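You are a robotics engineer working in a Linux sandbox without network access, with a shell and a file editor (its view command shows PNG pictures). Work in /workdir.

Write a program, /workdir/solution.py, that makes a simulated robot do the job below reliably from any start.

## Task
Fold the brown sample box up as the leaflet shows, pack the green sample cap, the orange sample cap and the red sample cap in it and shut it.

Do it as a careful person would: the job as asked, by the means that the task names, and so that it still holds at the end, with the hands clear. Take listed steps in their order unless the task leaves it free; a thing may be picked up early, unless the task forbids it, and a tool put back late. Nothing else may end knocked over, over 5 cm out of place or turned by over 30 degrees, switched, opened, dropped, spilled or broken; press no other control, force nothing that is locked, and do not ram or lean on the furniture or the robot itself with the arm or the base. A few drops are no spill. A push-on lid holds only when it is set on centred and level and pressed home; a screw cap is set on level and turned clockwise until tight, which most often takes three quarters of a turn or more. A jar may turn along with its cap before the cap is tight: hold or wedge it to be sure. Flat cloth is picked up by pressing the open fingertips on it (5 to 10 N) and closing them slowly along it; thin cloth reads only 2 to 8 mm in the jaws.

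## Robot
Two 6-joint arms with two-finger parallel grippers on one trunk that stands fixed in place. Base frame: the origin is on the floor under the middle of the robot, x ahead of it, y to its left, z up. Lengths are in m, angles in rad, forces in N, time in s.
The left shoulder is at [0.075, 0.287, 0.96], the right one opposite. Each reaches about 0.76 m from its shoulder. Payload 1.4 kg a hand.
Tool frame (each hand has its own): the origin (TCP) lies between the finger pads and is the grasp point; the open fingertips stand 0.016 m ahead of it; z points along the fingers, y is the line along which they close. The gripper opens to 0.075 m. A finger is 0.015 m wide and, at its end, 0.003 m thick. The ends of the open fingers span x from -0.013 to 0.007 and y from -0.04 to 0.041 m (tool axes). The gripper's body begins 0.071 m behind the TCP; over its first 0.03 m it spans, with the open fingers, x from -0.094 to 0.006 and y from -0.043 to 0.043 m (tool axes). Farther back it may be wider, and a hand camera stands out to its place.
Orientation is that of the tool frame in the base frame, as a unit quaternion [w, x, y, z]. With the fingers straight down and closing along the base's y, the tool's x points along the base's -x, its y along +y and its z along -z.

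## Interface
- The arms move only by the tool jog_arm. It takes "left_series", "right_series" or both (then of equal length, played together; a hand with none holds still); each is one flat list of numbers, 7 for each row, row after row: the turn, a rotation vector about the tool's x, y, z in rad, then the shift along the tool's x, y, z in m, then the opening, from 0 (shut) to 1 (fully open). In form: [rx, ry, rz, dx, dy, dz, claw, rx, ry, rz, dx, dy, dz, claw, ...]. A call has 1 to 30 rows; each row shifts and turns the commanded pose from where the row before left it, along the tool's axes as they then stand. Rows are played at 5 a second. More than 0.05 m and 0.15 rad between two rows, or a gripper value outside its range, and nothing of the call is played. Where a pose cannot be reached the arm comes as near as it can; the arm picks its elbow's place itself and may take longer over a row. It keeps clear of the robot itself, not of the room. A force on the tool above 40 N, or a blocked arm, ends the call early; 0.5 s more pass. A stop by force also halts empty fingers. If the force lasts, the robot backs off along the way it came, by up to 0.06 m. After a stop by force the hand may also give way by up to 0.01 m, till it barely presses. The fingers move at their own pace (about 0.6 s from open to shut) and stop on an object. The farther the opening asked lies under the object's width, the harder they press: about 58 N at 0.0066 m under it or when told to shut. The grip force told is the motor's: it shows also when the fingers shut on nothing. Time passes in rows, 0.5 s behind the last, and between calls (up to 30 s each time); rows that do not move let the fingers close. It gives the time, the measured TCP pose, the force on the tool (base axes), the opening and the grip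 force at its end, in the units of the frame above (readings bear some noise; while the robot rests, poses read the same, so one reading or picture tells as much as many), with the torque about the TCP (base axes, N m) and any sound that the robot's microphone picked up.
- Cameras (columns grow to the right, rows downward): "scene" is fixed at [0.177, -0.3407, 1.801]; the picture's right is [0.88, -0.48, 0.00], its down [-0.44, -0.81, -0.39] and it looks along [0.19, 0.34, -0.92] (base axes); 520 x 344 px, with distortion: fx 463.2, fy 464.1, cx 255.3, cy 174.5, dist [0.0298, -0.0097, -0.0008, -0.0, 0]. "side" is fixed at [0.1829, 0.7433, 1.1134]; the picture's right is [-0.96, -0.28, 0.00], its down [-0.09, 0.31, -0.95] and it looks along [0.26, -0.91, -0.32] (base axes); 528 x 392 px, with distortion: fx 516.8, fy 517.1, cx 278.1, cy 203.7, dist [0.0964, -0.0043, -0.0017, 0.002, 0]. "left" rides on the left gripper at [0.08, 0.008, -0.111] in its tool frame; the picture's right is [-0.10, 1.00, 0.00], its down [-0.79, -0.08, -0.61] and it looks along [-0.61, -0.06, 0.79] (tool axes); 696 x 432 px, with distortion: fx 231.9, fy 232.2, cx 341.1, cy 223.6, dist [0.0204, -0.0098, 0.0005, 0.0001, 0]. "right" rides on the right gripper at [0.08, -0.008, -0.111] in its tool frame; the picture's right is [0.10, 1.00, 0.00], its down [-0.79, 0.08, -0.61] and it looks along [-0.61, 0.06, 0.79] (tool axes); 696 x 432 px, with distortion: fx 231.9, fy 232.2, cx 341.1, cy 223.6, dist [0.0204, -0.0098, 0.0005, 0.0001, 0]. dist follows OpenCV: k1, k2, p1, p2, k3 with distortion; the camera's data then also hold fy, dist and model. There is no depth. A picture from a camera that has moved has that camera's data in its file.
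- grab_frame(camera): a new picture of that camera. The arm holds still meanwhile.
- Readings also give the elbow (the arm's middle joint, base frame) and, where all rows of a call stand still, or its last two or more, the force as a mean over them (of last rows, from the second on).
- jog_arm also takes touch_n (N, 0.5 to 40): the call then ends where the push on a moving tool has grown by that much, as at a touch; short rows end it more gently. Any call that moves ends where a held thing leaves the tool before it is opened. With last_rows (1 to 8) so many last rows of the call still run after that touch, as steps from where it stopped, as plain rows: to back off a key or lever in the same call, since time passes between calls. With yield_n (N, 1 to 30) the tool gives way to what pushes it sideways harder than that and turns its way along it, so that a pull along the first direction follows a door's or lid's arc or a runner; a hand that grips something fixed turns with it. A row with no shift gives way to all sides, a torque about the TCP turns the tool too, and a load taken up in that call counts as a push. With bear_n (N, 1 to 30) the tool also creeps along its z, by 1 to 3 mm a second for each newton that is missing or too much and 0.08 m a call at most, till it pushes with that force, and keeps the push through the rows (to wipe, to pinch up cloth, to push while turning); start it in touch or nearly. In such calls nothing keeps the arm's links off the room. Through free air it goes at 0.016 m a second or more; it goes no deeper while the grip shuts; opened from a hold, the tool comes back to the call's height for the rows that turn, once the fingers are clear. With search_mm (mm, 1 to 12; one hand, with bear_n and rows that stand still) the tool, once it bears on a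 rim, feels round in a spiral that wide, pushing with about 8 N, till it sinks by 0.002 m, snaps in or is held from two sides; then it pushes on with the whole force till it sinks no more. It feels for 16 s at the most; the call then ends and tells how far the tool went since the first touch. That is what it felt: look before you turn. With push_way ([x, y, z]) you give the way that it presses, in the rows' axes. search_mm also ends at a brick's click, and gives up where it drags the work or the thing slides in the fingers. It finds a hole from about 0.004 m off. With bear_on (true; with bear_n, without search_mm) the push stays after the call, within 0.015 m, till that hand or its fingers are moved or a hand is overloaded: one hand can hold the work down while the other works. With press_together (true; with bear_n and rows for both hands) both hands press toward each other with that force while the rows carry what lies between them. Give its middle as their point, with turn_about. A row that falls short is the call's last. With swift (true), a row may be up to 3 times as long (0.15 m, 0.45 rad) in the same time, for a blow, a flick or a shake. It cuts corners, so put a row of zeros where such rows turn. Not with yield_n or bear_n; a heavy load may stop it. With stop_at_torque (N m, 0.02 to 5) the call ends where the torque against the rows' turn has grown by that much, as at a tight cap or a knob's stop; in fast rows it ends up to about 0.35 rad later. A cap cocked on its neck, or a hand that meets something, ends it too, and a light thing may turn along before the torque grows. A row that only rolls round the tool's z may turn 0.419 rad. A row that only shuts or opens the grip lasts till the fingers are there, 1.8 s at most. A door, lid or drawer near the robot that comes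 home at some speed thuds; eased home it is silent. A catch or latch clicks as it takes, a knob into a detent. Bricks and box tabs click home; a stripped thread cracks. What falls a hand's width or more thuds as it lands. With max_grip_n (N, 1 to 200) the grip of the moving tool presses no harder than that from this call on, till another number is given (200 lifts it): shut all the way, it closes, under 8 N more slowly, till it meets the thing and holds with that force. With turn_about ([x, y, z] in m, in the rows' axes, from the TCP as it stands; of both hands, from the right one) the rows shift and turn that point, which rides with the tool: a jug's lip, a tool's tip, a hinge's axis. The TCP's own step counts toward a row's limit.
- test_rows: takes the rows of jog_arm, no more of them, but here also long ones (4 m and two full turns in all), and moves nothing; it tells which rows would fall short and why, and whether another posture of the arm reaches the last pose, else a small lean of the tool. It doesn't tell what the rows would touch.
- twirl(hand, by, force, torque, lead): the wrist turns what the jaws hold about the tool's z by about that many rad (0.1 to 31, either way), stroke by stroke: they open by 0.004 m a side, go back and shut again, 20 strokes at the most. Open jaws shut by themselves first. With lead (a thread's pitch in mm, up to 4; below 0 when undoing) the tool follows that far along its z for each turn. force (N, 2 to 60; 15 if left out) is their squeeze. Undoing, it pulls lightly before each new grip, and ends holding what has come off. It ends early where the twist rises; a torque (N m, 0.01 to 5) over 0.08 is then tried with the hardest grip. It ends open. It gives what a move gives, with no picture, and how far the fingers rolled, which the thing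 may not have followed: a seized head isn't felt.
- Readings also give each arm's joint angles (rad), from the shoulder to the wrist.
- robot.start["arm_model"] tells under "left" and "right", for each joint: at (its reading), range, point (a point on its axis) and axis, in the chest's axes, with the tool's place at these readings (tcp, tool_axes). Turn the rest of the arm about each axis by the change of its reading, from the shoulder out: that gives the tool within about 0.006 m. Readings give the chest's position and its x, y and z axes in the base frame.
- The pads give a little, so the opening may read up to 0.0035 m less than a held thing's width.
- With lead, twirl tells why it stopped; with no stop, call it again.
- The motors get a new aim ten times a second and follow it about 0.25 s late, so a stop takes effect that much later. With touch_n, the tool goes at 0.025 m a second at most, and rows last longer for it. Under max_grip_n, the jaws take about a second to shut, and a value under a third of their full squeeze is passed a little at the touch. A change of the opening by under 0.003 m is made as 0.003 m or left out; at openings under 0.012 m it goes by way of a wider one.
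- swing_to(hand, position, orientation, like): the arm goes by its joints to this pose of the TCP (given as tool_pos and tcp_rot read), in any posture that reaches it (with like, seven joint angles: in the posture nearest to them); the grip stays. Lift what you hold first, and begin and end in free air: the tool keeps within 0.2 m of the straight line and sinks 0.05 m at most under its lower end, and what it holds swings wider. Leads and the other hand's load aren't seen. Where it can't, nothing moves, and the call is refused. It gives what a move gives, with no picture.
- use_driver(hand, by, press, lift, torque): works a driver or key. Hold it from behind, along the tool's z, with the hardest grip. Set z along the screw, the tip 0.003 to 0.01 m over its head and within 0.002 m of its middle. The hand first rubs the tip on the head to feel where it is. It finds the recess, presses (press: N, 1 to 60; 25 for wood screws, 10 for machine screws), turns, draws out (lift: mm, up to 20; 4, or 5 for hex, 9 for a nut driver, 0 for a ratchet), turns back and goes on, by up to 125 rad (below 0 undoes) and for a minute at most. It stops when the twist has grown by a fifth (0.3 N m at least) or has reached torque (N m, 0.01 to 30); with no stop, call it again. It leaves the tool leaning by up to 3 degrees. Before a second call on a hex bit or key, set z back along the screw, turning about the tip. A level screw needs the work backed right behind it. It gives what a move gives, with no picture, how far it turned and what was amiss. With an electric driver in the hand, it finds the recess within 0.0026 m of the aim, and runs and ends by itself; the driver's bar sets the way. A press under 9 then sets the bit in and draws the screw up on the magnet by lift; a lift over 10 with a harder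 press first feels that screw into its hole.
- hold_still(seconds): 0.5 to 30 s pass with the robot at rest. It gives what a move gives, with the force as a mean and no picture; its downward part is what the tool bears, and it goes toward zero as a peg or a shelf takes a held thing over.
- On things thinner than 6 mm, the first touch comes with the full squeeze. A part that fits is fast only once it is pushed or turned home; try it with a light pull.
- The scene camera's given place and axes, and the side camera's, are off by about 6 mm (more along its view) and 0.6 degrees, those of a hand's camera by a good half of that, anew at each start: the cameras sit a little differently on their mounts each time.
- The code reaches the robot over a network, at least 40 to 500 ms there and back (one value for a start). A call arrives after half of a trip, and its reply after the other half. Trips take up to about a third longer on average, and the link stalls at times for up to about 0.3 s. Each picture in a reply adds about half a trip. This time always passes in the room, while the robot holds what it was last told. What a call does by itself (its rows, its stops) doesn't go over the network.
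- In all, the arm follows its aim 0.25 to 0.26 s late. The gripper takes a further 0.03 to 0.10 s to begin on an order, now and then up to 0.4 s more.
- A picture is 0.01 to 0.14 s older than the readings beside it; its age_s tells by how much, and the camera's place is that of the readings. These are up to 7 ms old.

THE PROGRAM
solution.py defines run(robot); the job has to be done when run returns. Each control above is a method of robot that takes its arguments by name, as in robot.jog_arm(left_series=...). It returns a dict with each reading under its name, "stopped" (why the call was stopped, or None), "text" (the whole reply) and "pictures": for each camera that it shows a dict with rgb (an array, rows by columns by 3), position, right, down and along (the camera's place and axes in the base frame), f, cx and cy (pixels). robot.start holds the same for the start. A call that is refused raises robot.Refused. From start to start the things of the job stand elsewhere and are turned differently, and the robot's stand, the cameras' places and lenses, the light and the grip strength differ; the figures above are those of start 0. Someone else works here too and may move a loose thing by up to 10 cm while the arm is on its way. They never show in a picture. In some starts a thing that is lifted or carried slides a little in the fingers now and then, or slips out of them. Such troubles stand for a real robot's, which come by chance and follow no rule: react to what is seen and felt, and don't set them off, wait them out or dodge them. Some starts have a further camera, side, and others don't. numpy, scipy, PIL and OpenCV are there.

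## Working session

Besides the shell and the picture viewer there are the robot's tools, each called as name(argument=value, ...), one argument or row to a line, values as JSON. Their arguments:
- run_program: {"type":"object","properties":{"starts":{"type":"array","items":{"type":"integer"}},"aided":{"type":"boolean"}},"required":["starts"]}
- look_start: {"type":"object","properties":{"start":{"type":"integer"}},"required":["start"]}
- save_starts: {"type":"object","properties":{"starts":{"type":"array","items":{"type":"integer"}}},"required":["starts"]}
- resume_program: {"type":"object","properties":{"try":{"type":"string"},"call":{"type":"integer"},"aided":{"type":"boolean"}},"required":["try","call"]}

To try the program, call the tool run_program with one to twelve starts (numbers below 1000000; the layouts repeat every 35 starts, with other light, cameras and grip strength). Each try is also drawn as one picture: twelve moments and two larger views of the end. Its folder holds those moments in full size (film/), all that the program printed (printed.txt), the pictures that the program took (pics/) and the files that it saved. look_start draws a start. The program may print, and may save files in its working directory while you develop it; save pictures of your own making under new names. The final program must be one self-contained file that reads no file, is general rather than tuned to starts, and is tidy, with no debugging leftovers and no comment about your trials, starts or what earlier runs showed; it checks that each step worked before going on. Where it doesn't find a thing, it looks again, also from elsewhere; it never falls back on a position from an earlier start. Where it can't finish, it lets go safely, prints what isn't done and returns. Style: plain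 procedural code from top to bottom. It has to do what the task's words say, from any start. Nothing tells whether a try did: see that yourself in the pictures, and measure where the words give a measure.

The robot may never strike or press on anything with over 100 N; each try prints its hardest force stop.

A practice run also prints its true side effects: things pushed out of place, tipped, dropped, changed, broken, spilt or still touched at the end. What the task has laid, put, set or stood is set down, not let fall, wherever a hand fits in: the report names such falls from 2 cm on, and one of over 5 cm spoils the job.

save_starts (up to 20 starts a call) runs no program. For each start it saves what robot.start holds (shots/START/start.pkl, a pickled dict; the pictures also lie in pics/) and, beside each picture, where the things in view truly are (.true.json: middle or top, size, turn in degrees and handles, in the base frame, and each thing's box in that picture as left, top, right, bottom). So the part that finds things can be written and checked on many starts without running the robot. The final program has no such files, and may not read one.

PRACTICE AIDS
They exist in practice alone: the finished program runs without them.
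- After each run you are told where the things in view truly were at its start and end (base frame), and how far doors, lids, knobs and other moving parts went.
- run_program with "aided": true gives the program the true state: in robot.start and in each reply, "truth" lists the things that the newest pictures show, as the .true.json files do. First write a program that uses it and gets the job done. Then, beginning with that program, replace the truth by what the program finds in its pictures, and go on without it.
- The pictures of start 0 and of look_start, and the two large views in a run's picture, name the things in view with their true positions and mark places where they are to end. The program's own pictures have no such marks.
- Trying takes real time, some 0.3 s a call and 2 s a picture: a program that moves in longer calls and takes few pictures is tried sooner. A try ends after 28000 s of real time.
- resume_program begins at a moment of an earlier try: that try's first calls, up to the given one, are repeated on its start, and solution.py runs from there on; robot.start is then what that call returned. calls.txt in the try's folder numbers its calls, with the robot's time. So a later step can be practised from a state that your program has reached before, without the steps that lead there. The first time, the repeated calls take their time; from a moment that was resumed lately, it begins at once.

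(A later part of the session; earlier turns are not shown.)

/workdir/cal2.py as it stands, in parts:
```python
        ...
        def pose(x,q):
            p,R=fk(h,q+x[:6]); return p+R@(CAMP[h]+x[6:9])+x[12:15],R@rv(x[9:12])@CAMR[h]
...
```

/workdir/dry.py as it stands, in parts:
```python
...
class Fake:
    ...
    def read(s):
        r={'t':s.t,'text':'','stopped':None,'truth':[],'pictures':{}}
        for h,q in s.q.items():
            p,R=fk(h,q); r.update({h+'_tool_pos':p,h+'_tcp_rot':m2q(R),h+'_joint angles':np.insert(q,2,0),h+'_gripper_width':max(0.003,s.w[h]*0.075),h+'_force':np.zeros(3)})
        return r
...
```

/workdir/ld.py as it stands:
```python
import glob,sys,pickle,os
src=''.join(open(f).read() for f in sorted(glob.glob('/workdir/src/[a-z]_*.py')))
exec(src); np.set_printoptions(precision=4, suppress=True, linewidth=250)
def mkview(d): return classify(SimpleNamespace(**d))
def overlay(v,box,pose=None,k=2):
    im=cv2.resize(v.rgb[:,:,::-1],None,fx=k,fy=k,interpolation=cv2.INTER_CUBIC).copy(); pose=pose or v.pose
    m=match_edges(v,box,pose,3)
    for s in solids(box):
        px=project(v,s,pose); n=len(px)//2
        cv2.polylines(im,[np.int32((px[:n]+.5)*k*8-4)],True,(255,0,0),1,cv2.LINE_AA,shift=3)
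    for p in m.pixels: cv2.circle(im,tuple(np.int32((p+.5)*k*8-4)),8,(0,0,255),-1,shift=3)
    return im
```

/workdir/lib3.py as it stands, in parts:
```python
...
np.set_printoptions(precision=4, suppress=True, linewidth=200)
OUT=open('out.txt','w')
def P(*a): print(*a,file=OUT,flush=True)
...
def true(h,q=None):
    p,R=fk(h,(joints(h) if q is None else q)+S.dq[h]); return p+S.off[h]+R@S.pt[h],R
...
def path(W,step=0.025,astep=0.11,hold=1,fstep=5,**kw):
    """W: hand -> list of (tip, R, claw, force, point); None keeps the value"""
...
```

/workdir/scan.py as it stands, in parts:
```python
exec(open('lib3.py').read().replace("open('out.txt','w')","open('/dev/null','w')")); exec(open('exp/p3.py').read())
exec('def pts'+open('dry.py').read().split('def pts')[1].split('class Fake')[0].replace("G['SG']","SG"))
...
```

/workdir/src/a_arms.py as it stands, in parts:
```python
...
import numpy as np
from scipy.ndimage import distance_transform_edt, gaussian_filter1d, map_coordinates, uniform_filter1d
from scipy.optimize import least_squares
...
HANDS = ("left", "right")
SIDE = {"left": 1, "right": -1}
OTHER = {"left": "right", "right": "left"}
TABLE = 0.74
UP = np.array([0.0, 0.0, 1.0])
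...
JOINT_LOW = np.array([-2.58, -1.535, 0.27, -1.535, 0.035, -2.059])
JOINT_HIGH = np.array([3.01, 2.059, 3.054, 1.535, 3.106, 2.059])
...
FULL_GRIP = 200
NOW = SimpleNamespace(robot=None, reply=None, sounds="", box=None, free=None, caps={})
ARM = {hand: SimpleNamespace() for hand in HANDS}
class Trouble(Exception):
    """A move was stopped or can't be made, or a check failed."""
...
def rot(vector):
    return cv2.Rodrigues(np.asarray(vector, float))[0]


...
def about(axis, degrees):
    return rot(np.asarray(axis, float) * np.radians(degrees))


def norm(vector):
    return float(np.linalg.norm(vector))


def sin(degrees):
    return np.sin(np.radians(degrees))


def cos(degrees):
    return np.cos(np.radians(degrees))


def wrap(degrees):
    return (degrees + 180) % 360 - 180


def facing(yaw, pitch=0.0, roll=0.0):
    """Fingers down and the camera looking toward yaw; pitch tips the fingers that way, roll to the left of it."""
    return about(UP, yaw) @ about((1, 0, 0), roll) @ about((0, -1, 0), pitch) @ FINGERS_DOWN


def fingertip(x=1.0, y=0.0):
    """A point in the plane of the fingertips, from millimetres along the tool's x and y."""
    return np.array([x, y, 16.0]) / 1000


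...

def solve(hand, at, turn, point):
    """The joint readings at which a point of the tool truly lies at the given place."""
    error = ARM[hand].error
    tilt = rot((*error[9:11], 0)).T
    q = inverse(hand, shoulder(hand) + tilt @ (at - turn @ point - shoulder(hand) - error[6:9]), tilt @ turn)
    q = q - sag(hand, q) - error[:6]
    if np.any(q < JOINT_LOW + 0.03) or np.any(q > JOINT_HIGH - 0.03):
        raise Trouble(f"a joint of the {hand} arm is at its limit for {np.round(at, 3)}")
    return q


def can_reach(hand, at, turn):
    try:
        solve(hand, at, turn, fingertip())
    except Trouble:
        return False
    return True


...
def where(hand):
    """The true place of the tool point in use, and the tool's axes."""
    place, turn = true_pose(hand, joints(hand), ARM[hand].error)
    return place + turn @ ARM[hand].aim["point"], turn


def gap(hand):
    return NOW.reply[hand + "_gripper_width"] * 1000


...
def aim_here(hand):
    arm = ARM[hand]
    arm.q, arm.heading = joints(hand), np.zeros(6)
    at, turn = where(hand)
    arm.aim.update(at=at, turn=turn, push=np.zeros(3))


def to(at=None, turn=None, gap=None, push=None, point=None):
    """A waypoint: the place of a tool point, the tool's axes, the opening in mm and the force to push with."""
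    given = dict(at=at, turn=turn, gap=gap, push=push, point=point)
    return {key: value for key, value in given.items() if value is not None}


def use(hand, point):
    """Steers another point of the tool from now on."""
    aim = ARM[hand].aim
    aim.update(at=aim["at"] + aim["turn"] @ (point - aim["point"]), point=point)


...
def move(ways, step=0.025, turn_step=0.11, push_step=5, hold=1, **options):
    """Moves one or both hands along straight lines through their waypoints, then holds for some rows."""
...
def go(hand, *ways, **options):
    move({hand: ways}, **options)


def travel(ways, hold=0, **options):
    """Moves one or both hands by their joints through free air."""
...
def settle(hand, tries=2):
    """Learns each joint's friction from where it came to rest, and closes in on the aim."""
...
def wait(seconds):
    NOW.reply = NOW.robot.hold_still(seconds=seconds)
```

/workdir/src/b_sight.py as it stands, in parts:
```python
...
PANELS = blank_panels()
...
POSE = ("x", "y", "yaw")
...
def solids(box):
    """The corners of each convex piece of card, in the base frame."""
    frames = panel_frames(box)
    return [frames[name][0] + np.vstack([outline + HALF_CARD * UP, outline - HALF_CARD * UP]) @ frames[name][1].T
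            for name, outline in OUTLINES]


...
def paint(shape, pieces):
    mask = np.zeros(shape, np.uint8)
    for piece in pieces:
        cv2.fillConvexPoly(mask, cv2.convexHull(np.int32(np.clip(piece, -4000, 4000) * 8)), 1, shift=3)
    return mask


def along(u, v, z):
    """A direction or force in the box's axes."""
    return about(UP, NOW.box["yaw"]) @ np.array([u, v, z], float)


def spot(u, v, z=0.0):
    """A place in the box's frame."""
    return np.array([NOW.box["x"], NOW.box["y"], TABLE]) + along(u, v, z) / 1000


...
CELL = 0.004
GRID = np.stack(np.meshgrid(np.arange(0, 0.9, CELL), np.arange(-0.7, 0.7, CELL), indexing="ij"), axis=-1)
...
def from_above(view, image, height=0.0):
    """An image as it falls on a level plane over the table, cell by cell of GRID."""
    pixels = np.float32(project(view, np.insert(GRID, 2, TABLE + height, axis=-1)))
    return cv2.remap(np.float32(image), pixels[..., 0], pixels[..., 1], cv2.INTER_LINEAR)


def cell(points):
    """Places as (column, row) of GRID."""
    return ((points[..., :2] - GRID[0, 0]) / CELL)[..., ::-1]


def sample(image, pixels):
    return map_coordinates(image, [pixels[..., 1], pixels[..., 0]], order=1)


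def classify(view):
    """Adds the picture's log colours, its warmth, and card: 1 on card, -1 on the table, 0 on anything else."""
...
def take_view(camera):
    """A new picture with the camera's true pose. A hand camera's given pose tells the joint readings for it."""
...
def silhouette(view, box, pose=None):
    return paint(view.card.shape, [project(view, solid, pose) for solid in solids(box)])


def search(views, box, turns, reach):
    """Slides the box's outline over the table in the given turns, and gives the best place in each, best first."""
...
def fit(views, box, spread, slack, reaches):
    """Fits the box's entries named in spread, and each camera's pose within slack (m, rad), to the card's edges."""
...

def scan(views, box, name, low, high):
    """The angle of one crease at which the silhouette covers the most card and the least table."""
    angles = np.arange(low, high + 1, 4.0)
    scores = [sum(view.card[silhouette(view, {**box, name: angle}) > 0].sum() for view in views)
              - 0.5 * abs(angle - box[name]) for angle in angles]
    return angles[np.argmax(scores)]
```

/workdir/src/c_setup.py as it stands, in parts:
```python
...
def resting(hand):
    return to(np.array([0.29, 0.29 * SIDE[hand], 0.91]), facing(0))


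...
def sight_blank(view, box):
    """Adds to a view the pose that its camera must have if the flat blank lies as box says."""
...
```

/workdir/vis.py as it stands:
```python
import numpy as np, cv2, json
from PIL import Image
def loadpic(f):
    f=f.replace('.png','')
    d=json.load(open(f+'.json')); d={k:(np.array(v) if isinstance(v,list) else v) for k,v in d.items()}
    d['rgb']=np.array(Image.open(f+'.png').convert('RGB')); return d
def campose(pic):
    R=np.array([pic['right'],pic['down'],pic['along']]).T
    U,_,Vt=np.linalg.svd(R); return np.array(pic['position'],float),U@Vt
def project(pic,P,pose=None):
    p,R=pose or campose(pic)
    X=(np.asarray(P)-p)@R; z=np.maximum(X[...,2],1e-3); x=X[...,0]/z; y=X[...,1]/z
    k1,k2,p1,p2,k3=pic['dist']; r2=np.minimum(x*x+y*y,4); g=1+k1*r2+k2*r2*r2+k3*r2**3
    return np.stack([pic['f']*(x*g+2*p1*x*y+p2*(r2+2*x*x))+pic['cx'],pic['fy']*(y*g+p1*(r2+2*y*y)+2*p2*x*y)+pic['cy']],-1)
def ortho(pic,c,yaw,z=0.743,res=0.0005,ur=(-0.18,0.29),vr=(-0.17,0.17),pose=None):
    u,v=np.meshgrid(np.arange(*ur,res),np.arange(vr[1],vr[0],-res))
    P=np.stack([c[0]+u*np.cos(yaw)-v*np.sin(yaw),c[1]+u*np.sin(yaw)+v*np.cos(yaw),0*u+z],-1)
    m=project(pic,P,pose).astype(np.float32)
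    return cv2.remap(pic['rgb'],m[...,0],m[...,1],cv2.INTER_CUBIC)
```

```bash
cd /workdir; cat > t.py <<'E'
exec(open('ld.py').read())
import json
from vis import loadpic,campose
X=[];FL=[]
for s in range(35):
    for c in ('scene','left','right'):
        p=loadpic(f'shots/{s}/pics/000_{c}'); L=np.log(cv2.GaussianBlur(np.float32(p['rgb']),(0,0),0.8)+2); F=np.stack([L[...,0]-L[...,1],L[...,1]-L[...,2],L.max(-1)],-1)
        sat=L.max(-1)-L.min(-1)
        if c=='scene':
          for t in json.load(open(f'shots/{s}/pics/000_{c}.true.json'))['things']:
            if t['name']=='sample cap':
                l,tp,r,b=t['box']; f=F[max(tp,0):b,max(l,0):r]; m=sat[max(tp,0):b,max(l,0):r]>0.8
                if m.sum()>60: X.append(np.r_[np.median(f[m],0),np.percentile(f[m],10,axis=0),np.percentile(f[m],90,axis=0)])
        m=(F[...,0]<-0.3)&(F[...,1]<0.4)
        if m.sum()>3000: FL.append(np.r_[np.median(F[m],0),np.percentile(F[m],10,axis=0),np.percentile(F[m],90,axis=0)])
X=np.array(X)
for n,m in (('green',X[:,0]<0),('orange',(X[:,0]>0)&(X[:,1]>0.6)),('red',(X[:,0]>0)&(X[:,1]<=0.6))): print(n,m.sum(),np.round(X[m].min(0),2),np.round(X[m].max(0),2))
print('floor',np.round(np.min(FL,0),2),np.round(np.max(FL,0),2))
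E
python3 t.py
```

```text
Traceback (most recent call last):
  File "/workdir/t.py", line 12, in <module>
    l,tp,r,b=t['box']; f=F[max(tp,0):b,max(l,0):r]; m=sat[max(tp,0):b,max(l,0):r]>0.8
             ~^^^^^^^
KeyError: 'box'
```

```bash
cd /workdir; sed -i "s/if t\['name'\]=='sample cap':/if t['name']=='sample cap' and 'box' in t:/" t.py; python3 t.py
```

```text
green 17 [-1.19  0.53  4.08 -1.5   0.49  3.71 -1.01  0.58  4.25] [-0.86  0.71  4.81 -0.95  0.66  4.61 -0.82  0.81  4.92]
orange 27 [0.56 0.62 4.82 0.44 0.41 4.36 0.66 1.02 4.97] [0.73 1.61 5.26 0.52 0.62 5.18 0.93 2.61 5.32]
red 37 [ 0.54  0.01  4.41  0.44 -0.04  4.2   0.77  0.05  4.83] [1.31 0.57 5.24 0.91 0.4  5.06 1.82 1.76 5.44]
floor [-0.66  0.09  3.9  -0.75 -0.24  3.5  -0.48  0.15  4.13] [-0.33  0.3   4.69 -0.37  0.26  4.49 -0.31  0.33  4.8 ]
```

```bash
cd /workdir; cat >> src/c_setup.py <<'E'

# ---------------------------------------------------------------- table and caps

CAPS = ("green", "orange", "red")
CAP_RADIUS, CAP_HEIGHT = 0.029, 0.026


def cap_colours(view):
    red, green, blue = np.moveaxis(view.logs, -1, 0)
    fiery = (red - green > 0.42) & (red - blue > 0.9)
    yellowish = green - blue > 0.6 * (red - green)
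    return {"green": (green - red > 0.55) & (green - blue > 0.38), "orange": fiery & yellowish, "red": fiery & ~yellowish}


def find_cap(views, colour):
    """The place of a cap in the nearest view that shows it whole, or None."""
    found = []
    for view in views:
        mask = np.uint8(from_above(view, cap_colours(view)[colour], CAP_HEIGHT / 2) > 0.5)
        for contour in cv2.findContours(mask, cv2.RETR_EXTERNAL, cv2.CHAIN_APPROX_SIMPLE)[0]:
            moments = cv2.moments(cv2.convexHull(contour))
            if moments["m00"] < 80:
                continue
            place = GRID[0, 0] + CELL * np.array([moments["m01"], moments["m10"]]) / moments["m00"]
            sight = np.append(place, TABLE) - view.pose[0]
            radius = CAP_RADIUS - CELL / 2
            whole = np.pi * radius ** 2 + 2 * radius * CAP_HEIGHT * norm(sight[:2]) / -sight[2]
            misfit = abs(moments["m00"] * CELL ** 2 / whole - 1)
            if misfit < 0.25 and place[0] < 0.78 and abs(place[1]) < 0.58:
                found.append((norm(sight) + 2 * misfit, *place))
    return np.array(min(found)[1:]) if found else None


def map_table(views):
    """Marks the cells that more views show as table or card than as floor, leaflet or anything else."""
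    votes = 0
    for view in views:
        grey = (view.light < -0.7) & (view.logs[..., 1] - view.logs[..., 0] < 0.15)
        caps = cv2.dilate(np.uint8(sum(cap_colours(view).values())), np.ones((7, 7))) > 0
        votes = votes + from_above(view, np.where(view.card != 0, 1, np.where(grey | caps, 0, -1)))
    disc = cv2.getStructuringElement(cv2.MORPH_ELLIPSE, (19, 19))
    free = cv2.morphologyEx(cv2.morphologyEx(np.uint8(votes > 0.5), cv2.MORPH_CLOSE, disc), cv2.MORPH_OPEN, disc)
    labels = cv2.connectedComponents(free)[1]
    NOW.free = labels == np.bincount(labels[free > 0]).argmax()


def room(start, way):
    """How far the free table goes from a place in a direction."""
    steps = np.arange(0, 0.7, CELL)
    return steps[np.argmin(sample(np.float32(NOW.free), cell(np.array(start) + np.outer(steps, way))) > 0.5)]

E
cat > t.py <<'E'
exec(open('ld.py').read())
ims=[]
for d in sorted(glob.glob('runs/059*')):
    V,box,T=pickle.load(open(d+'/cal.pkl','rb')); V=[mkview(v) for v in V]
    map_table(V); im=np.uint8(np.dstack([from_above(V[0],V[0].rgb[...,c]) for c in (2,1,0)])); im[~NOW.free]//=3; im[NOW.free,0]=255
    for c in CAPS:
        p=find_cap(V,c); print(c,p,end=' '); cv2.circle(im,tuple(np.int32(cell(p))),7,(255,255,255))
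    print(T['caps'],0.4-room((.4,0),(-1,0)),0.4+room((.4,0),(1,0)),-room((.4,0),(0,-1)))
    ims.append(cv2.resize(im[::-1,::-1],None,fx=2,fy=2))
cv2.imwrite('v/m.png',np.vstack([np.hstack(ims[:2]),np.hstack(ims[2:])]))
E
python3 t.py
```

```text
green [0.2621 0.2637] orange [ 0.5274 -0.2078] red [ 0.3799 -0.2854] [[0.25, 0.273, 0.753], [0.534, -0.185, 0.753], [0.391, -0.27, 0.753]] 0.136 0.664 -0.356
green [0.4203 0.4361] orange [ 0.3613 -0.0986] red [ 0.4584 -0.1111] [[0.418, 0.438, 0.753], [0.362, -0.093, 0.753], [0.46, -0.112, 0.753]] 0.192 0.7 -0.292
green [0.4772 0.2194] orange [ 0.3058 -0.3017] red [ 0.4152 -0.3927] [[0.485, 0.221, 0.753], [0.321, -0.296, 0.753], [0.43, -0.386, 0.753]] 0.228 0.9 -0.5
green [0.5088 0.3851] orange [ 0.3673 -0.163 ] red [ 0.4658 -0.2705] [[0.505, 0.373, 0.753], [0.359, -0.161, 0.753], [0.453, -0.267, 0.753]] 0.29200000000000004 0.9 -0.34
```

View /workdir/v/m.png

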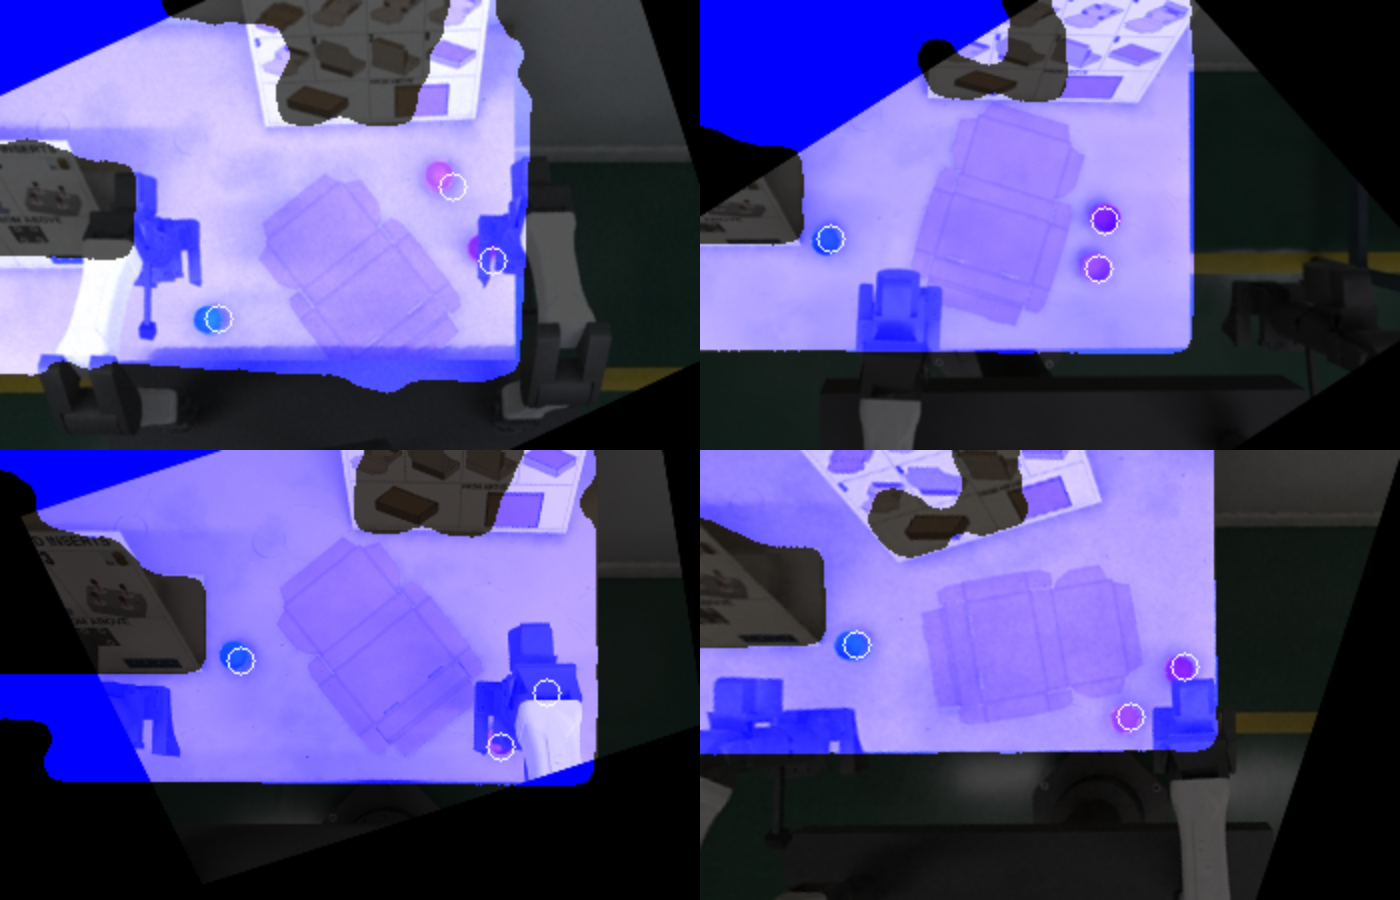

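```bash
cd /workdir; python3 - <<'E'
s=open('src/c_setup.py').read()
a=s.index('def map_table'); b=s.index('def room')
s=s[:a]+'''def map_table(views):
    """Marks the cells that more views show as table or card than as floor, leaflet or anything else."""
    votes = 0
    for view in views:
        labels = cv2.connectedComponents(cv2.erode(np.uint8(view.card != 0), np.ones((3, 3))))[1]
        table = (labels > 0) & (np.bincount(labels.ravel())[labels] > 6000)
        grey = (view.light < -0.7) & (view.logs[..., 1] - view.logs[..., 0] < 0.15)
        caps = cv2.dilate(np.uint8(sum(cap_colours(view).values())), np.ones((9, 9))) > 0
        votes = votes + from_above(view, np.where(table, 1, np.where(grey | caps, 0, -1)))
    disc = cv2.getStructuringElement(cv2.MORPH_ELLIPSE, (19, 19))
    free = cv2.morphologyEx(np.uint8(votes > 0.5), cv2.MORPH_CLOSE, disc) & (votes > -1.5)
    labels = cv2.connectedComponents(cv2.morphologyEx(free, cv2.MORPH_OPEN, disc))[1]
    NOW.free = labels == np.bincount(labels[labels > 0]).argmax()


'''+s[b:]
open('src/c_setup.py','w').write(s)
E
sed -i 's/map_table(V)/map_table(V[1:])/' t.py; python3 t.py | cut -c150-
```

```text
 -0.352
880000000000001 -0.292
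 -0.492
00000000004 0.764 -0.336
```

View /workdir/v/m.png

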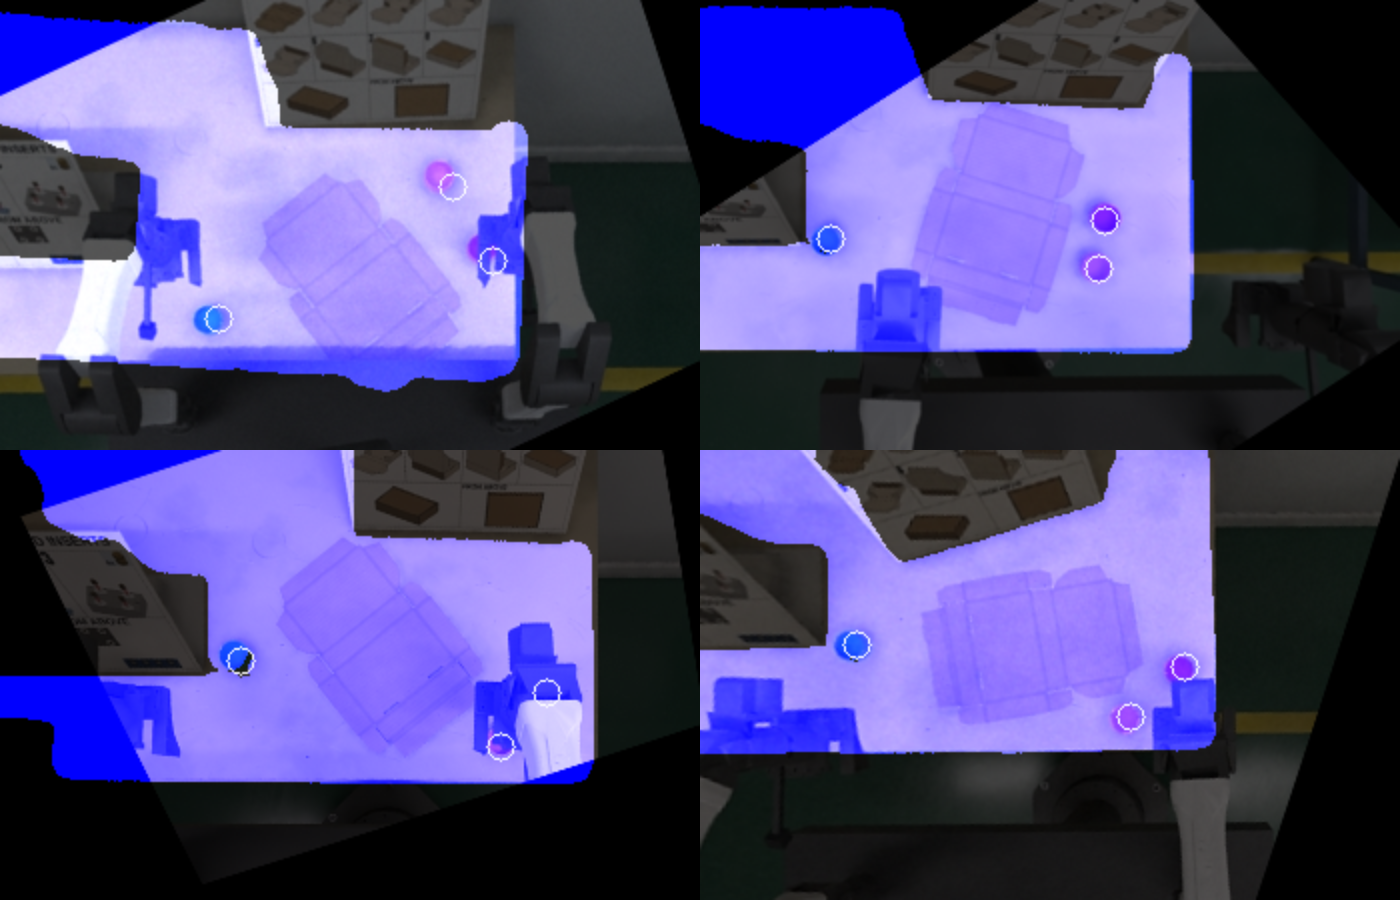

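```bash
cd /workdir; python3 - <<'E'
s=open('src/c_setup.py').read()
s=s.replace("NOW.free = labels == np.bincount(labels[labels > 0]).argmax()","NOW.free = binary_fill_holes(labels == np.bincount(labels[labels > 0]).argmax())")
open('src/c_setup.py','w').write(s)
s=open('src/a_arms.py').read()
s=s.replace("from scipy.ndimage import distance_transform_edt, gaussian_filter1d, map_coordinates, uniform_filter1d","from scipy.ndimage import (binary_fill_holes, distance_transform_edt, gaussian_filter1d, map_coordinates,\n                           uniform_filter1d)")
open('src/a_arms.py','w').write(s)
E
cat > maps.py <<'E'
exec(open('ld.py').read())
import json
from vis import loadpic,campose
G={}; exec(open('lib3.py').read().replace("open('out.txt','w')","open('/dev/null','w')"),G)
find_apexes=lambda v:None
M={};ims=[]
for s in range(35):
    T={};caps=set();V=[]
    for c in ('scene','side','left','right'):
        if not os.path.exists(f'shots/{s}/pics/000_{c}.png'): continue
        th=json.load(open(f'shots/{s}/pics/000_{c}.true.json'))['things']; T.update({t['name']:t for t in th}); caps|={tuple(t['centre'][:2]) for t in th if t['name']=='sample cap'}
        p=loadpic(f'shots/{s}/pics/000_{c}'); v=SimpleNamespace(**{**p,'camera':c}); v.pose=campose(p); V.append(classify(v))
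    b=G['truebox'](list(T.values())); box={'x':b[0],'y':b[1],'yaw':np.degrees(b[2]),**dict.fromkeys(PANELS,0.0)}
    for v in V:
        if v.camera in HANDS and sight_blank(v,box): v.pose=v.seen
    map_table(V); M[s]=(box,sorted(caps,key=lambda p:-p[1]),NOW.free.copy())
    im=np.uint8(np.dstack([NOW.free*160]*3)); im[paint(NOW.free.shape,[cell(x) for x in solids(box)])>0]=(60,110,170)
    for p in caps: cv2.circle(im,tuple(np.int32(cell(np.array(p)))),7,(0,0,255),-1)
    cv2.circle(im,tuple(np.int32(cell(np.array([.38,0])))),int(.25/CELL),(0,255,0))
    im=im[::-1,::-1].copy(); cv2.putText(im,str(s),(5,220),0,0.8,(255,255,255)); ims.append(im)
    print(s,'xe %.2f foot %.2f ye %.2f'%(0.4-room((.4,0),(-1,0)),0.4+min(room((.4,y),(1,0)) for y in (-.1,0,.1)),-room((.4,0),(0,-1))),'left %.2f'%min(room((x,0),(0,1)) for x in (.35,.42,.5)),end=' | ')
pickle.dump(M,open('maps.pkl','wb'))
cv2.imwrite('v/m.png',np.vstack([np.hstack(ims[i:i+5]) for i in range(0,35,5)]))
E
python3 maps.py
```

```text
0 xe 0.19 foot 0.66 ye -0.39 left 0.38 | 1 xe 0.15 foot 0.64 ye -0.34 left 0.44 | 2 xe 0.20 foot 0.60 ye -0.49 left 0.29 | 3 xe 0.15 foot 0.63 ye -0.38 left 0.28 | 4 xe 0.24 foot 0.72 ye -0.34 left 0.00 | 5 xe 0.19 foot 0.67 ye -0.34 left 0.00 | 6 xe 0.20 foot 0.69 ye -0.38 left 0.00 | 7 xe 0.30 foot 0.73 ye -0.34 left 0.60 | 8 xe 0.14 foot 0.62 ye -0.34 left 0.44 | 9 xe 0.20 foot 0.62 ye -0.34 left 0.44 | 10 xe 0.24 foot 0.72 ye -0.34 left 0.44 | 11 xe 0.23 foot 0.73 ye -0.49 left 0.28 | 12 xe 0.20 foot 0.69 ye -0.28 left 0.00 | 13 xe 0.19 foot 0.68 ye -0.39 left 0.00 | 14 xe 0.16 foot 0.61 ye -0.44 left 0.34 | 15 xe 0.24 foot 0.71 ye -0.38 left 0.30 | 16 xe 0.15 foot 0.62 ye -0.39 left 0.37 | 17 xe 0.19 foot 0.68 ye -0.40 left 0.34 | 18 xe 0.26 foot 0.79 ye -0.44 left 0.37 | 19 xe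 0.18 foot 0.59 ye -0.34 left 0.40 | 20 xe 0.28 foot 0.78 ye -0.49 left 0.60 | 21 xe 0.15 foot 0.62 ye -0.39 left 0.39 | 22 xe 0.24 foot 0.74 ye -0.43 left 0.34 | 23 xe 0.25 foot 0.74 ye -0.29 left 0.49 | 24 xe 0.29 foot 0.78 ye -0.44 left 0.00 | 25 xe 0.24 foot 0.75 ye -0.44 left 0.00 | 26 xe 0.24 foot 0.74 ye -0.44 left 0.34 | 27 xe 0.20 foot 0.70 ye -0.44 left 0.33 | 28 xe 0.24 foot 0.72 ye -0.29 left 0.48 | 29 xe 0.24 foot 0.74 ye -0.50 left 0.00 | 30 xe 0.15 foot 0.70 ye -0.34 left 0.44 | 31 xe 0.29 foot 0.78 ye -0.44 left 0.44 | 32 xe 0.29 foot 0.77 ye -0.44 left 0.57 | 33 xe 0.19 foot 0.73 ye -0.44 left 0.00 | 34 xe 0.29 foot 0.77 ye -0.39 left 0.45 | 
```

View /workdir/v/m.png

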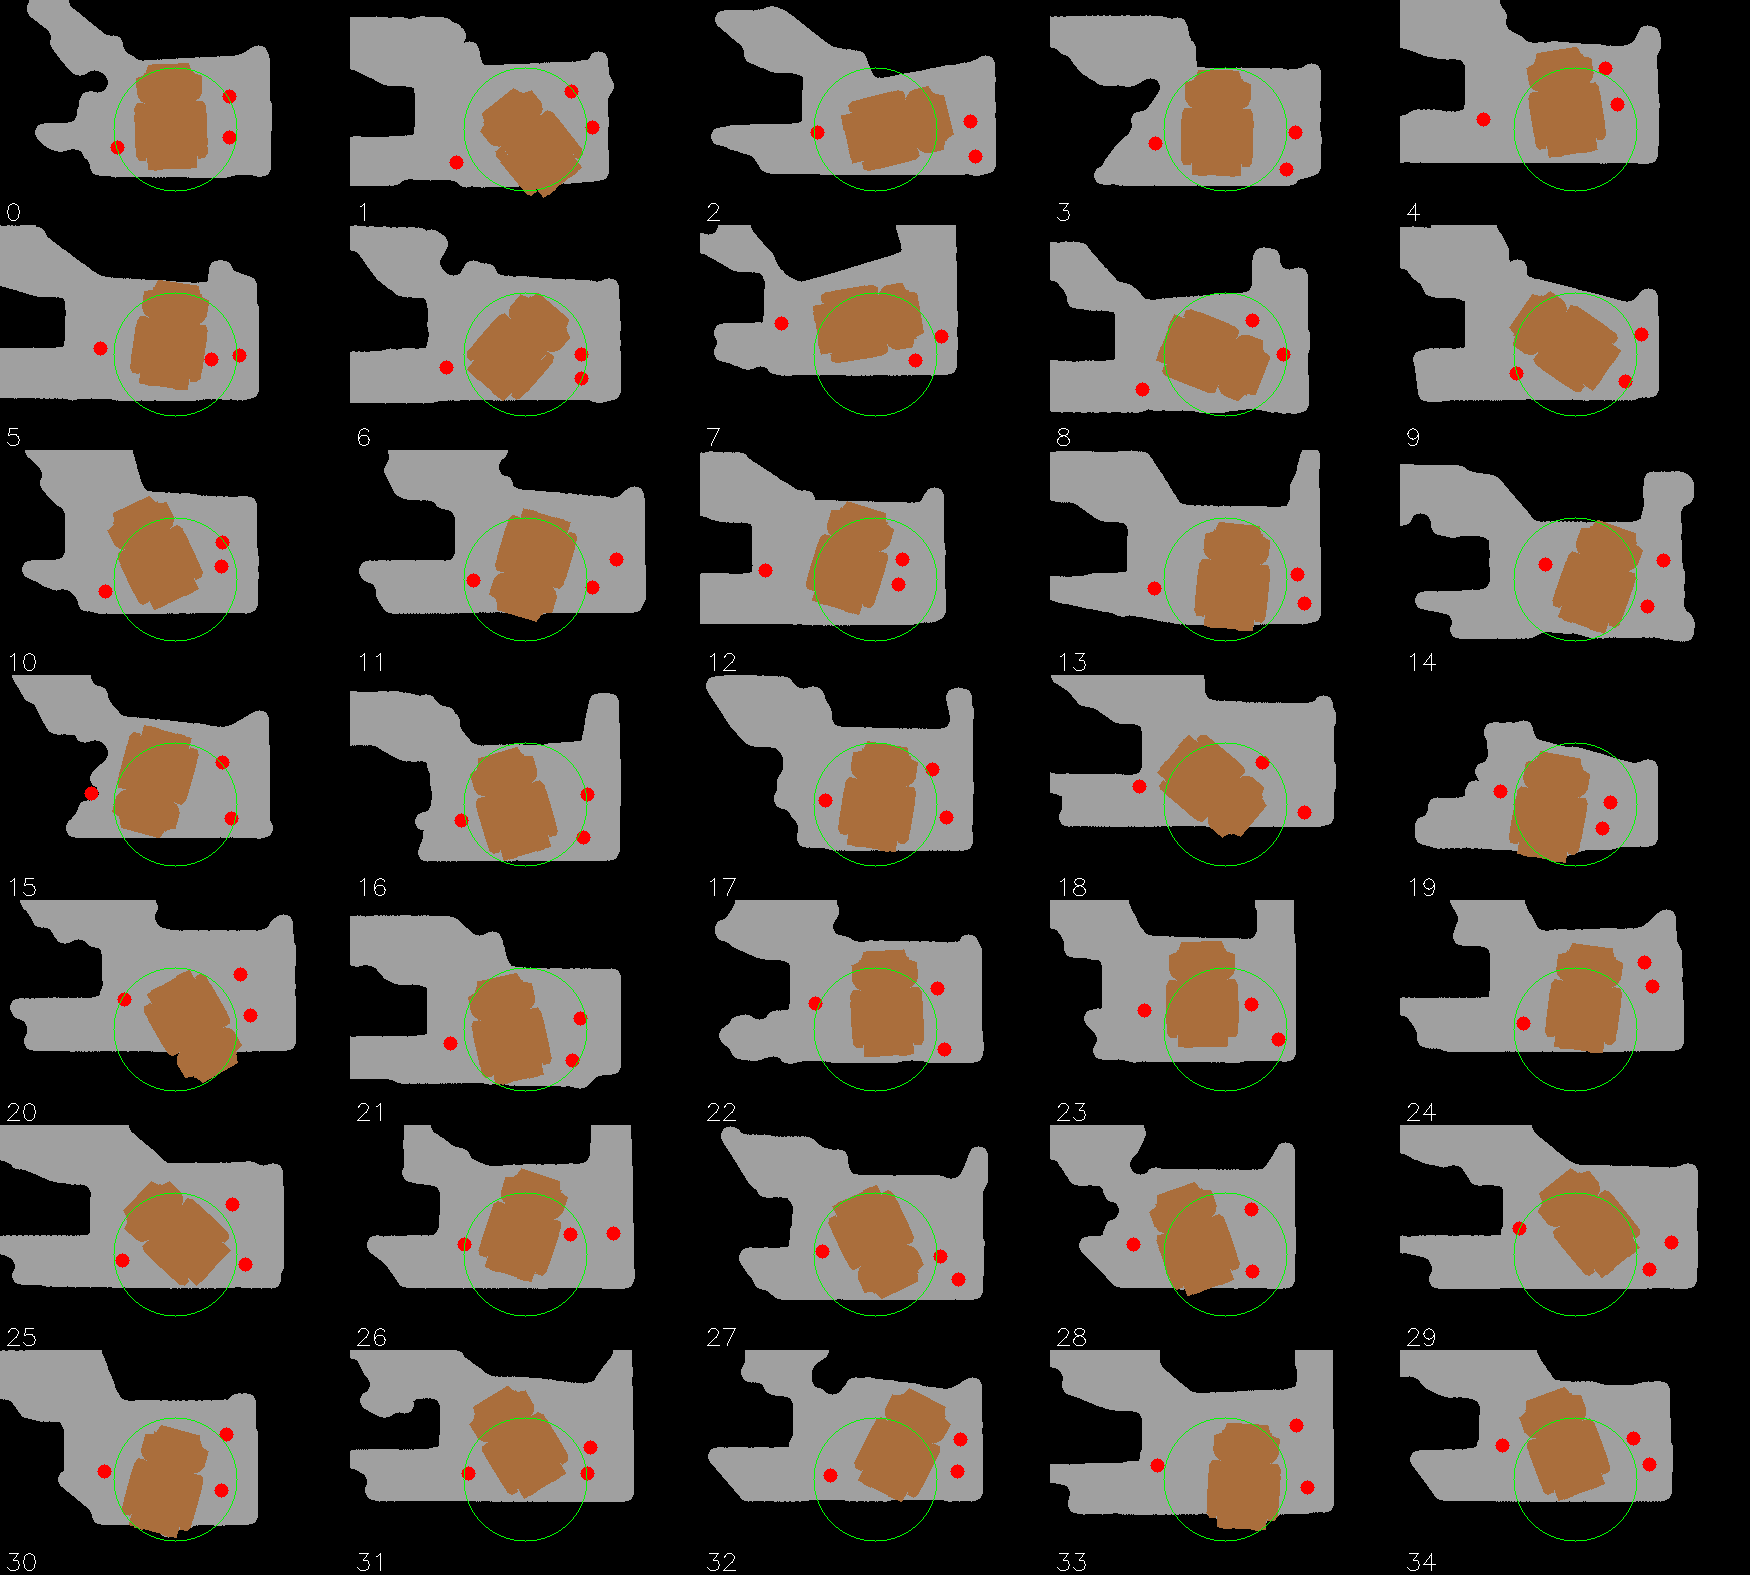

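```bash
cd /workdir; python3 - <<'E'
import json,glob
for s in (0,2,14,29,7):
    seen=set()
    for f in glob.glob(f'shots/{s}/pics/*.true.json'):
        for t in json.load(open(f))['things']:
            if not t['name'].startswith(('brown','sample')): seen.add((t['name'],tuple(t.get('centre',())),tuple(t.get('size',())),t.get('yaw')))
    print(s,seen)
E
cat > src/d_moves.py <<'E'

# ---------------------------------------------------------------- looking at the box

def box_top():
    return max(solid[:, 2].max() for solid in solids(NOW.box))


def measure(views, guesses, loose, turns, reach):
    """Places the box, scans the loose creases (name -> range) from each guess, and refines the best outcome."""
    outcomes = []
    for guess in guesses:
        box = search(views, {**NOW.box, **guess}, turns, reach)[0]
        box = fit(views, box, dict(x=0.01, y=0.01, yaw=3), (0.001, 0.004), (10, 6))[0].box
        for name in list(loose) * min(2, len(loose)):
            box[name] = scan(views, box, name, *loose[name])
        outcomes.append((coverage(views, box), box))
    spread = {"x": 0.01, "y": 0.01, "yaw": 3, **dict.fromkeys(PANELS, 0.6), **dict.fromkeys(loose, 6)}
    return fit(views, max(outcomes, key=lambda pair: pair[0])[1], spread, (0.0007, 0.003), (6, 4, 3))


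def survey(loose=None, guesses=({},)):
    """Looks at the box with both hands and brings NOW.box up to date. Looks again from higher up if it must."""
    for higher in (0, 0.04, 0.08):
        middle = spot(30, 0)
        x, y = np.clip(middle[0] - 0.05, 0.3, 0.38), np.clip(middle[1], -0.06, 0.06)
        z = max(TABLE + 0.13, box_top() + 0.05) + higher
        for hand in HANDS:
            rise(hand, z - 0.03)
        travel({hand: to(np.array([x, y + SIDE[hand] * 0.15, z]), facing(0, 8, -SIDE[hand] * 8), 0) for hand in HANDS},
               hold=4, max_grip_n=FULL_GRIP)
        views = [take_view(hand) for hand in HANDS]
        for turns, reach in (((-5, 0, 5), 0.05), (np.arange(-180, 180, 6), 0.25)):
            result = measure(views, guesses, loose or {}, turns, reach)
            if result.hits > 70 and result.share > 0.7:
                NOW.box = result.box
                return views
    raise Trouble("the box can't be made out in the pictures")


# ---------------------------------------------------------------- simple moves

def rise(hand, z):
    at = ARM[hand].aim["at"]
    if at[2] < z - 0.01:
        go(hand, to(np.append(at[:2], z), push=np.zeros(3)), hold=0)


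def come(hand, way, alone=True):
    """Brings a hand to a place over the work. Unless the other hand is holding the box, it makes room."""
    parting = {OTHER[hand]: resting(OTHER[hand])} if alone else {}
    travel({hand: way, **parting}, max_grip_n=FULL_GRIP)


def hover(hand, way, over=0.012, high=0.06, tries=2, alone=True):
    """Comes down to just over a waypoint, and settles there."""
    come(hand, dict(way, at=way["at"] + high * UP), alone)
    go(hand, to(way["at"] + over * UP), step=0.015, hold=3)
    settle(hand, tries)


def press(hand, at, turn, force, alone=True):
    """Holds the card down with the closed fingertips."""
    hover(hand, to(at, turn, 0), high=0.075, tries=0, alone=alone)
    go(hand, to(at), to(push=-force * UP), step=0.005, push_step=2.5)


def lift_off(hand, height=0.075):
    go(hand, to(push=np.zeros(3)), to(ARM[hand].aim["at"] + height * UP), push_step=7, hold=0)


def check_card(hand):
    if not 0.9 < gap(hand) < 6:
        raise Trouble(f"the {hand} hand isn't holding the card")


def take(hand, at, turn, opening=30, alone=True):
    """Grips standing card by its faces."""
    hover(hand, to(at, turn, opening), over=0.03, tries=1, alone=alone)
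    go(hand, to(at), step=0.012, hold=2)
    go(hand, to(gap=0), hold=2, max_grip_n=40)
    check_card(hand)


def leave(hand, opening=30, back=0.05):
    aim = ARM[hand].aim
    go(hand, to(gap=opening), to(), to(aim["at"] - back * aim["turn"][:, 2]), hold=0, max_grip_n=FULL_GRIP)


def leaning(yaw, to_u=0.0, to_v=0.0):
    """Tool axes in the box's frame: looking toward yaw, with the fingers tipped toward u and v."""
    return rot(along(np.radians(to_v), -np.radians(to_u), 0)) @ facing(NOW.box["yaw"] + yaw)


def astride(out, pitch, roll):
    """Tool axes with the jaws across a crease whose panel points to out. The tool looks along the crease, away from
    the robot; pitch tips the fingers that way, and roll outward."""
    axis = along(out[1], -out[0], 0)
    return about(axis, roll) @ facing(np.degrees(np.arctan(axis[1] / axis[0])), pitch)


def finger(out, outer, opening, x):
    """The tip of the finger on the outer (1) or inner (-1) side of a crease, when the jaws stand astride it."""
    return fingertip(x, outer * np.sign(astride(out, 0, 0)[:, 1] @ along(*out, 0)) * opening / 2)


def first_reachable(hand, options, poses):
    """The first option for which the hand reaches all of poses(option) with room to spare."""
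    for option in options:
        if all(can_reach(hand, at, turn) for at, turn in poses(option)):
            return option
    raise Trouble(f"the box lies out of the {hand} hand's reach")


def back_off():
    """Lets go and draws both hands out of the work."""
    for hand in HANDS:
        aim_here(hand)
        aim = ARM[hand].aim
        if aim["at"][2] > TABLE + 0.12 and gap(hand) < 0.9:
            continue
        try:
            leave(hand, min(75, gap(hand) + 20), 0.04)
            rise(hand, TABLE + 0.13)
        except Trouble:
            aim_here(hand)


def achieve(what, done, act, tries, loose=None, guesses=({},)):
    """Acts and looks until the box shows what is wanted."""
    for _ in range(tries):
        if done():
            return
        try:
            act()
        except (Trouble, NOW.robot.Refused) as trouble:
            print(f"{what}: {trouble}")
            back_off()
        survey(loose, guesses)
    if not done():
        raise Trouble(f"couldn't {what}")


# ---------------------------------------------------------------- shifting the box

def lies_at(x, y, yaw, near=0.014, degrees=5):
    return np.hypot(NOW.box["x"] - x, NOW.box["y"] - y) < near and abs(wrap(NOW.box["yaw"] - yaw)) < degrees


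def drag_stroke(goal, pivot):
    """Slides the flat blank under two fingertips: to the pivot, then round it, then to the goal."""
    middle, twist = spot(50, 0, 3), wrap(goal[2] - NOW.box["yaw"])
    end = np.append(goal[:2], middle[2]) + about(UP, goal[2]) @ (0.05, 0, 0)
    if abs(twist) > 30:
        end = np.append(pivot, middle[2])
        twist = 0 if norm(end - middle) > 0.045 else np.clip(twist, -62, 62)
    end, twist = middle + (end - middle) * 1.05, twist * 1.12

    def tip(hand, share):
        return middle + (end - middle) * share + about(UP, twist * (share - 0.5)) @ (0, SIDE[hand] * 0.09, 0)

    def pull(hand, share):
        way = tip(hand, share + 0.01) - tip(hand, share)
        return to(tip(hand, share), push=3.6 * way / max(norm(way), 1e-5) - 9 * UP)

    pitch = 10 + 150 * max(0, max(middle[0], end[0]) - 0.42)
    travel({hand: to(tip(hand, 0) + 0.04 * UP, facing(-SIDE[hand] * 15, pitch, -SIDE[hand] * 14), 0) for hand in HANDS})
    move({hand: [to(tip(hand, 0) + 0.01 * UP)] for hand in HANDS}, step=0.015, hold=2)
    move({hand: [to(tip(hand, 0)), to(push=-9 * UP)] for hand in HANDS}, step=0.005, push_step=3)
    move({hand: [pull(hand, share) for share in np.linspace(0.1, 1, 10)] for hand in HANDS}, step=0.015)
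    move({hand: [to(where(hand)[0], push=np.zeros(3)), to(where(hand)[0] + 0.05 * UP)] for hand in HANDS}, hold=0)
    x, y = (middle + (end - middle) / 1.05 - about(UP, twist / 1.12) @ along(0.05, 0, 0))[:2]
    NOW.box.update(x=x, y=y, yaw=NOW.box["yaw"] + twist / 1.12)


def carry_stroke(goal):
    """Slides the box toward the goal by one of its standing sides, as far as one grip allows."""
    start = np.array([NOW.box[key] for key in POSE])
    change = np.array([goal[0] - start[0], goal[1] - start[1], wrap(goal[2] - start[2])])

    def pose(share, side, heading, pitch):
        x, y, yaw = start + change * share
        return np.array([x, y, TABLE + 0.022]) + about(UP, yaw) @ (0, side * 0.102, 0), facing(yaw + heading, pitch)

    sides = [s for name, s in SIDE.items() if abs(NOW.box[name + " side"] - 90) < 15]
    options = [(-10 * share + pitch / 20 - 3 * SIDE[hand] * pose(share / 2, s, 0, 0)[0][1], hand, share, s, heading, pitch)
               for hand in HANDS for s in sides for heading in (0, 180) for pitch in (0, 12) for share in (1, 0.6, 0.3)]
    for _, hand, share, *grip in sorted(options):
        path = [pose(part, *grip) for part in np.linspace(0, share, 9)]
        if all(can_reach(hand, *step) for step in path):
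            take(hand, *path[0])
            go(hand, *[to(at + 0.002 * UP, turn) for at, turn in path[1:]], hold=2)
            NOW.box.update(zip(POSE, start + change * share))
            leave(hand)
            return
    raise Trouble("no side of the box can be gripped")


def bring(goal):
    achieve("bring the box into place", lambda: lies_at(*goal), lambda: carry_stroke(goal), 4)


# ---------------------------------------------------------------- creasing

def pinch(hand, crease, out, length):
    """Starts a flat crease: one finger holds the card down behind it, the other catches the edge and rolls it up."""
    at = spot(*(np.array(crease) - (66 - length) * np.array(out)), 3)
    pitch = first_reachable(hand, range(0, 16, 2), lambda p: [(at + along(*out, 0) * 0.03, astride(out, p, 32))])
    x = 1 if pitch < 8 else 5
    hover(hand, to(at, astride(out, pitch, -4.2), 72, point=finger(out, -1, 75, x)))
    go(hand, to(at), to(push=-16 * UP), step=0.005, push_step=3)
    go(hand, to(gap=40, point=finger(out, -1, 66, x)), hold=2, max_grip_n=10)
    go(hand, to(turn=astride(out, pitch, 32), point=finger(out, -1, 50, x)), turn_step=0.09, hold=0)
    go(hand, to(gap=75, point=finger(out, -1, 75, x)), to(push=np.zeros(3)), to(at + 0.01 * UP),
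       to(at + 0.05 * UP, astride(out, pitch, 5)), push_step=10, hold=0, max_grip_n=FULL_GRIP)


def fork(hand, crease, out, length, depth, pitch, alone=True):
    """Slides one finger under a raised panel, to depth from its crease, and closes the other on it."""
    def place(far, z):
        return spot(*(np.array(crease) + far * np.array(out)), z)

    way = to(place(length + 8, 4.5), astride(out, pitch, -62), 30, point=finger(out, 1, 30, 5))
    hover(hand, way, over=0.0025, high=0.055, alone=alone)
    go(hand, to(place(length + 2, 4.5)), to(place(depth, 4.5)), step=0.006, hold=2)
    go(hand, to(point=finger(out, 1, 16, 5)), to(gap=0, point=finger(out, 1, -8, 5)), hold=2, max_grip_n=50)
    use(hand, fingertip(5))
    check_card(hand)


def fold(hand, crease, out, length, top, slide):
    """Folds a panel over to top degrees and back to upright. The box slides along to keep the arm in reach."""
    def pose(angle, pitch, slid):
        far = 19 * cos(angle) + slid
        return spot(*(np.array(crease) + far * np.array(out)), 3 + 19 * sin(angle)), astride(out, pitch, angle - 90)

    def over(pitch):
        return [pose(angle, pitch, slide * (angle - 28) / (top - 28)) for angle in np.linspace(38, top, 8)]

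    pitch = first_reachable(hand, range(8, 36, 2), over)
    fork(hand, crease, out, length, 21, pitch)
    go(hand, *[to(*step) for step in over(pitch)], hold=2)
    wait(8)
    go(hand, *[to(*pose(90 + (top - 90) * share, pitch, slide * share)) for share in np.linspace(1, 0, 5)])
    go(hand, to(gap=30), to(), to(spot(*crease, length + 35)), hold=0)


def start_crease(hand, names, crease, out, length, elsewhere):
    """Pinches until the panel stands far enough off the table for a finger."""
    shifts = iter((0, 0, 1, 0.5, -0.5, 0, 1, -0.5, 0.5, 0))

    def act():
        pinch(hand, np.array(crease) + next(shifts) * np.array(elsewhere), out, length)

    achieve("lift the " + names[0], lambda: sum(NOW.box[name] for name in names) >= 17, act, 10,
            dict.fromkeys(names[:1], (0, 44)))


def stand_up(hand, name, crease, out, length, top, slide):
    """Folds a panel so that it stays upright."""
    def act():
        if NOW.box[name] < 45:
            start_crease(hand, [name], crease, out, length, (20, 0))
        fold(hand, crease, out, length, top, slide)
        NOW.box[name] = 88

    achieve("fold the " + name, lambda: NOW.box[name] > 75, act, 3, {name: (0, 110)})

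E
python3 - <<'E'
s=open('/workdir/src/d_moves.py').read()
s=s.replace("(10, 6))[0].box","(10, 6)).box")
open('/workdir/src/d_moves.py','w').write(s)
s=open('/workdir/src/b_sight.py').read()
a=s.index('def scan')
s=s[:a]+'''def coverage(views, box):
    """How much more card than table the box's silhouettes cover, in pixels."""
    return sum(view.card[silhouette(view, box) > 0].sum() for view in views)


def scan(views, box, name, low, high):
    """The angle of one crease that covers best; the present one, where the pictures don't tell."""
    return max(np.arange(low, high + 1, 4.0), key=lambda a: coverage(views, {**box, name: a}) - 0.5 * abs(a - box[name]))

'''
open('/workdir/src/b_sight.py','w').write(s)
s=open('/workdir/src/a_arms.py').read()
s=s.replace('''def solve(hand, at, turn, point):''','''def solve(hand, at, turn, point, spare=0.03):''').replace("np.any(q < JOINT_LOW + 0.03) or np.any(q > JOINT_HIGH - 0.03)","np.any(q < JOINT_LOW + spare) or np.any(q > JOINT_HIGH - spare)")
s=s.replace('''def can_reach(hand, at, turn):
    try:
        solve(hand, at, turn, fingertip())
    except Trouble:
        return False
    return True
''','''def can_reach(hand, at, turn):
    """Whether the fingertips get there with the joints off their limits and the arm not near its full stretch."""
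    try:
        return solve(hand, at, turn, fingertip(), spare=0.1)[2] > 0.62
    except Trouble:
        return False
''')
open('/workdir/src/a_arms.py','w').write(s)
E
```

```text
0 set()
2 set()
14 set()
29 set()
7 set()
```

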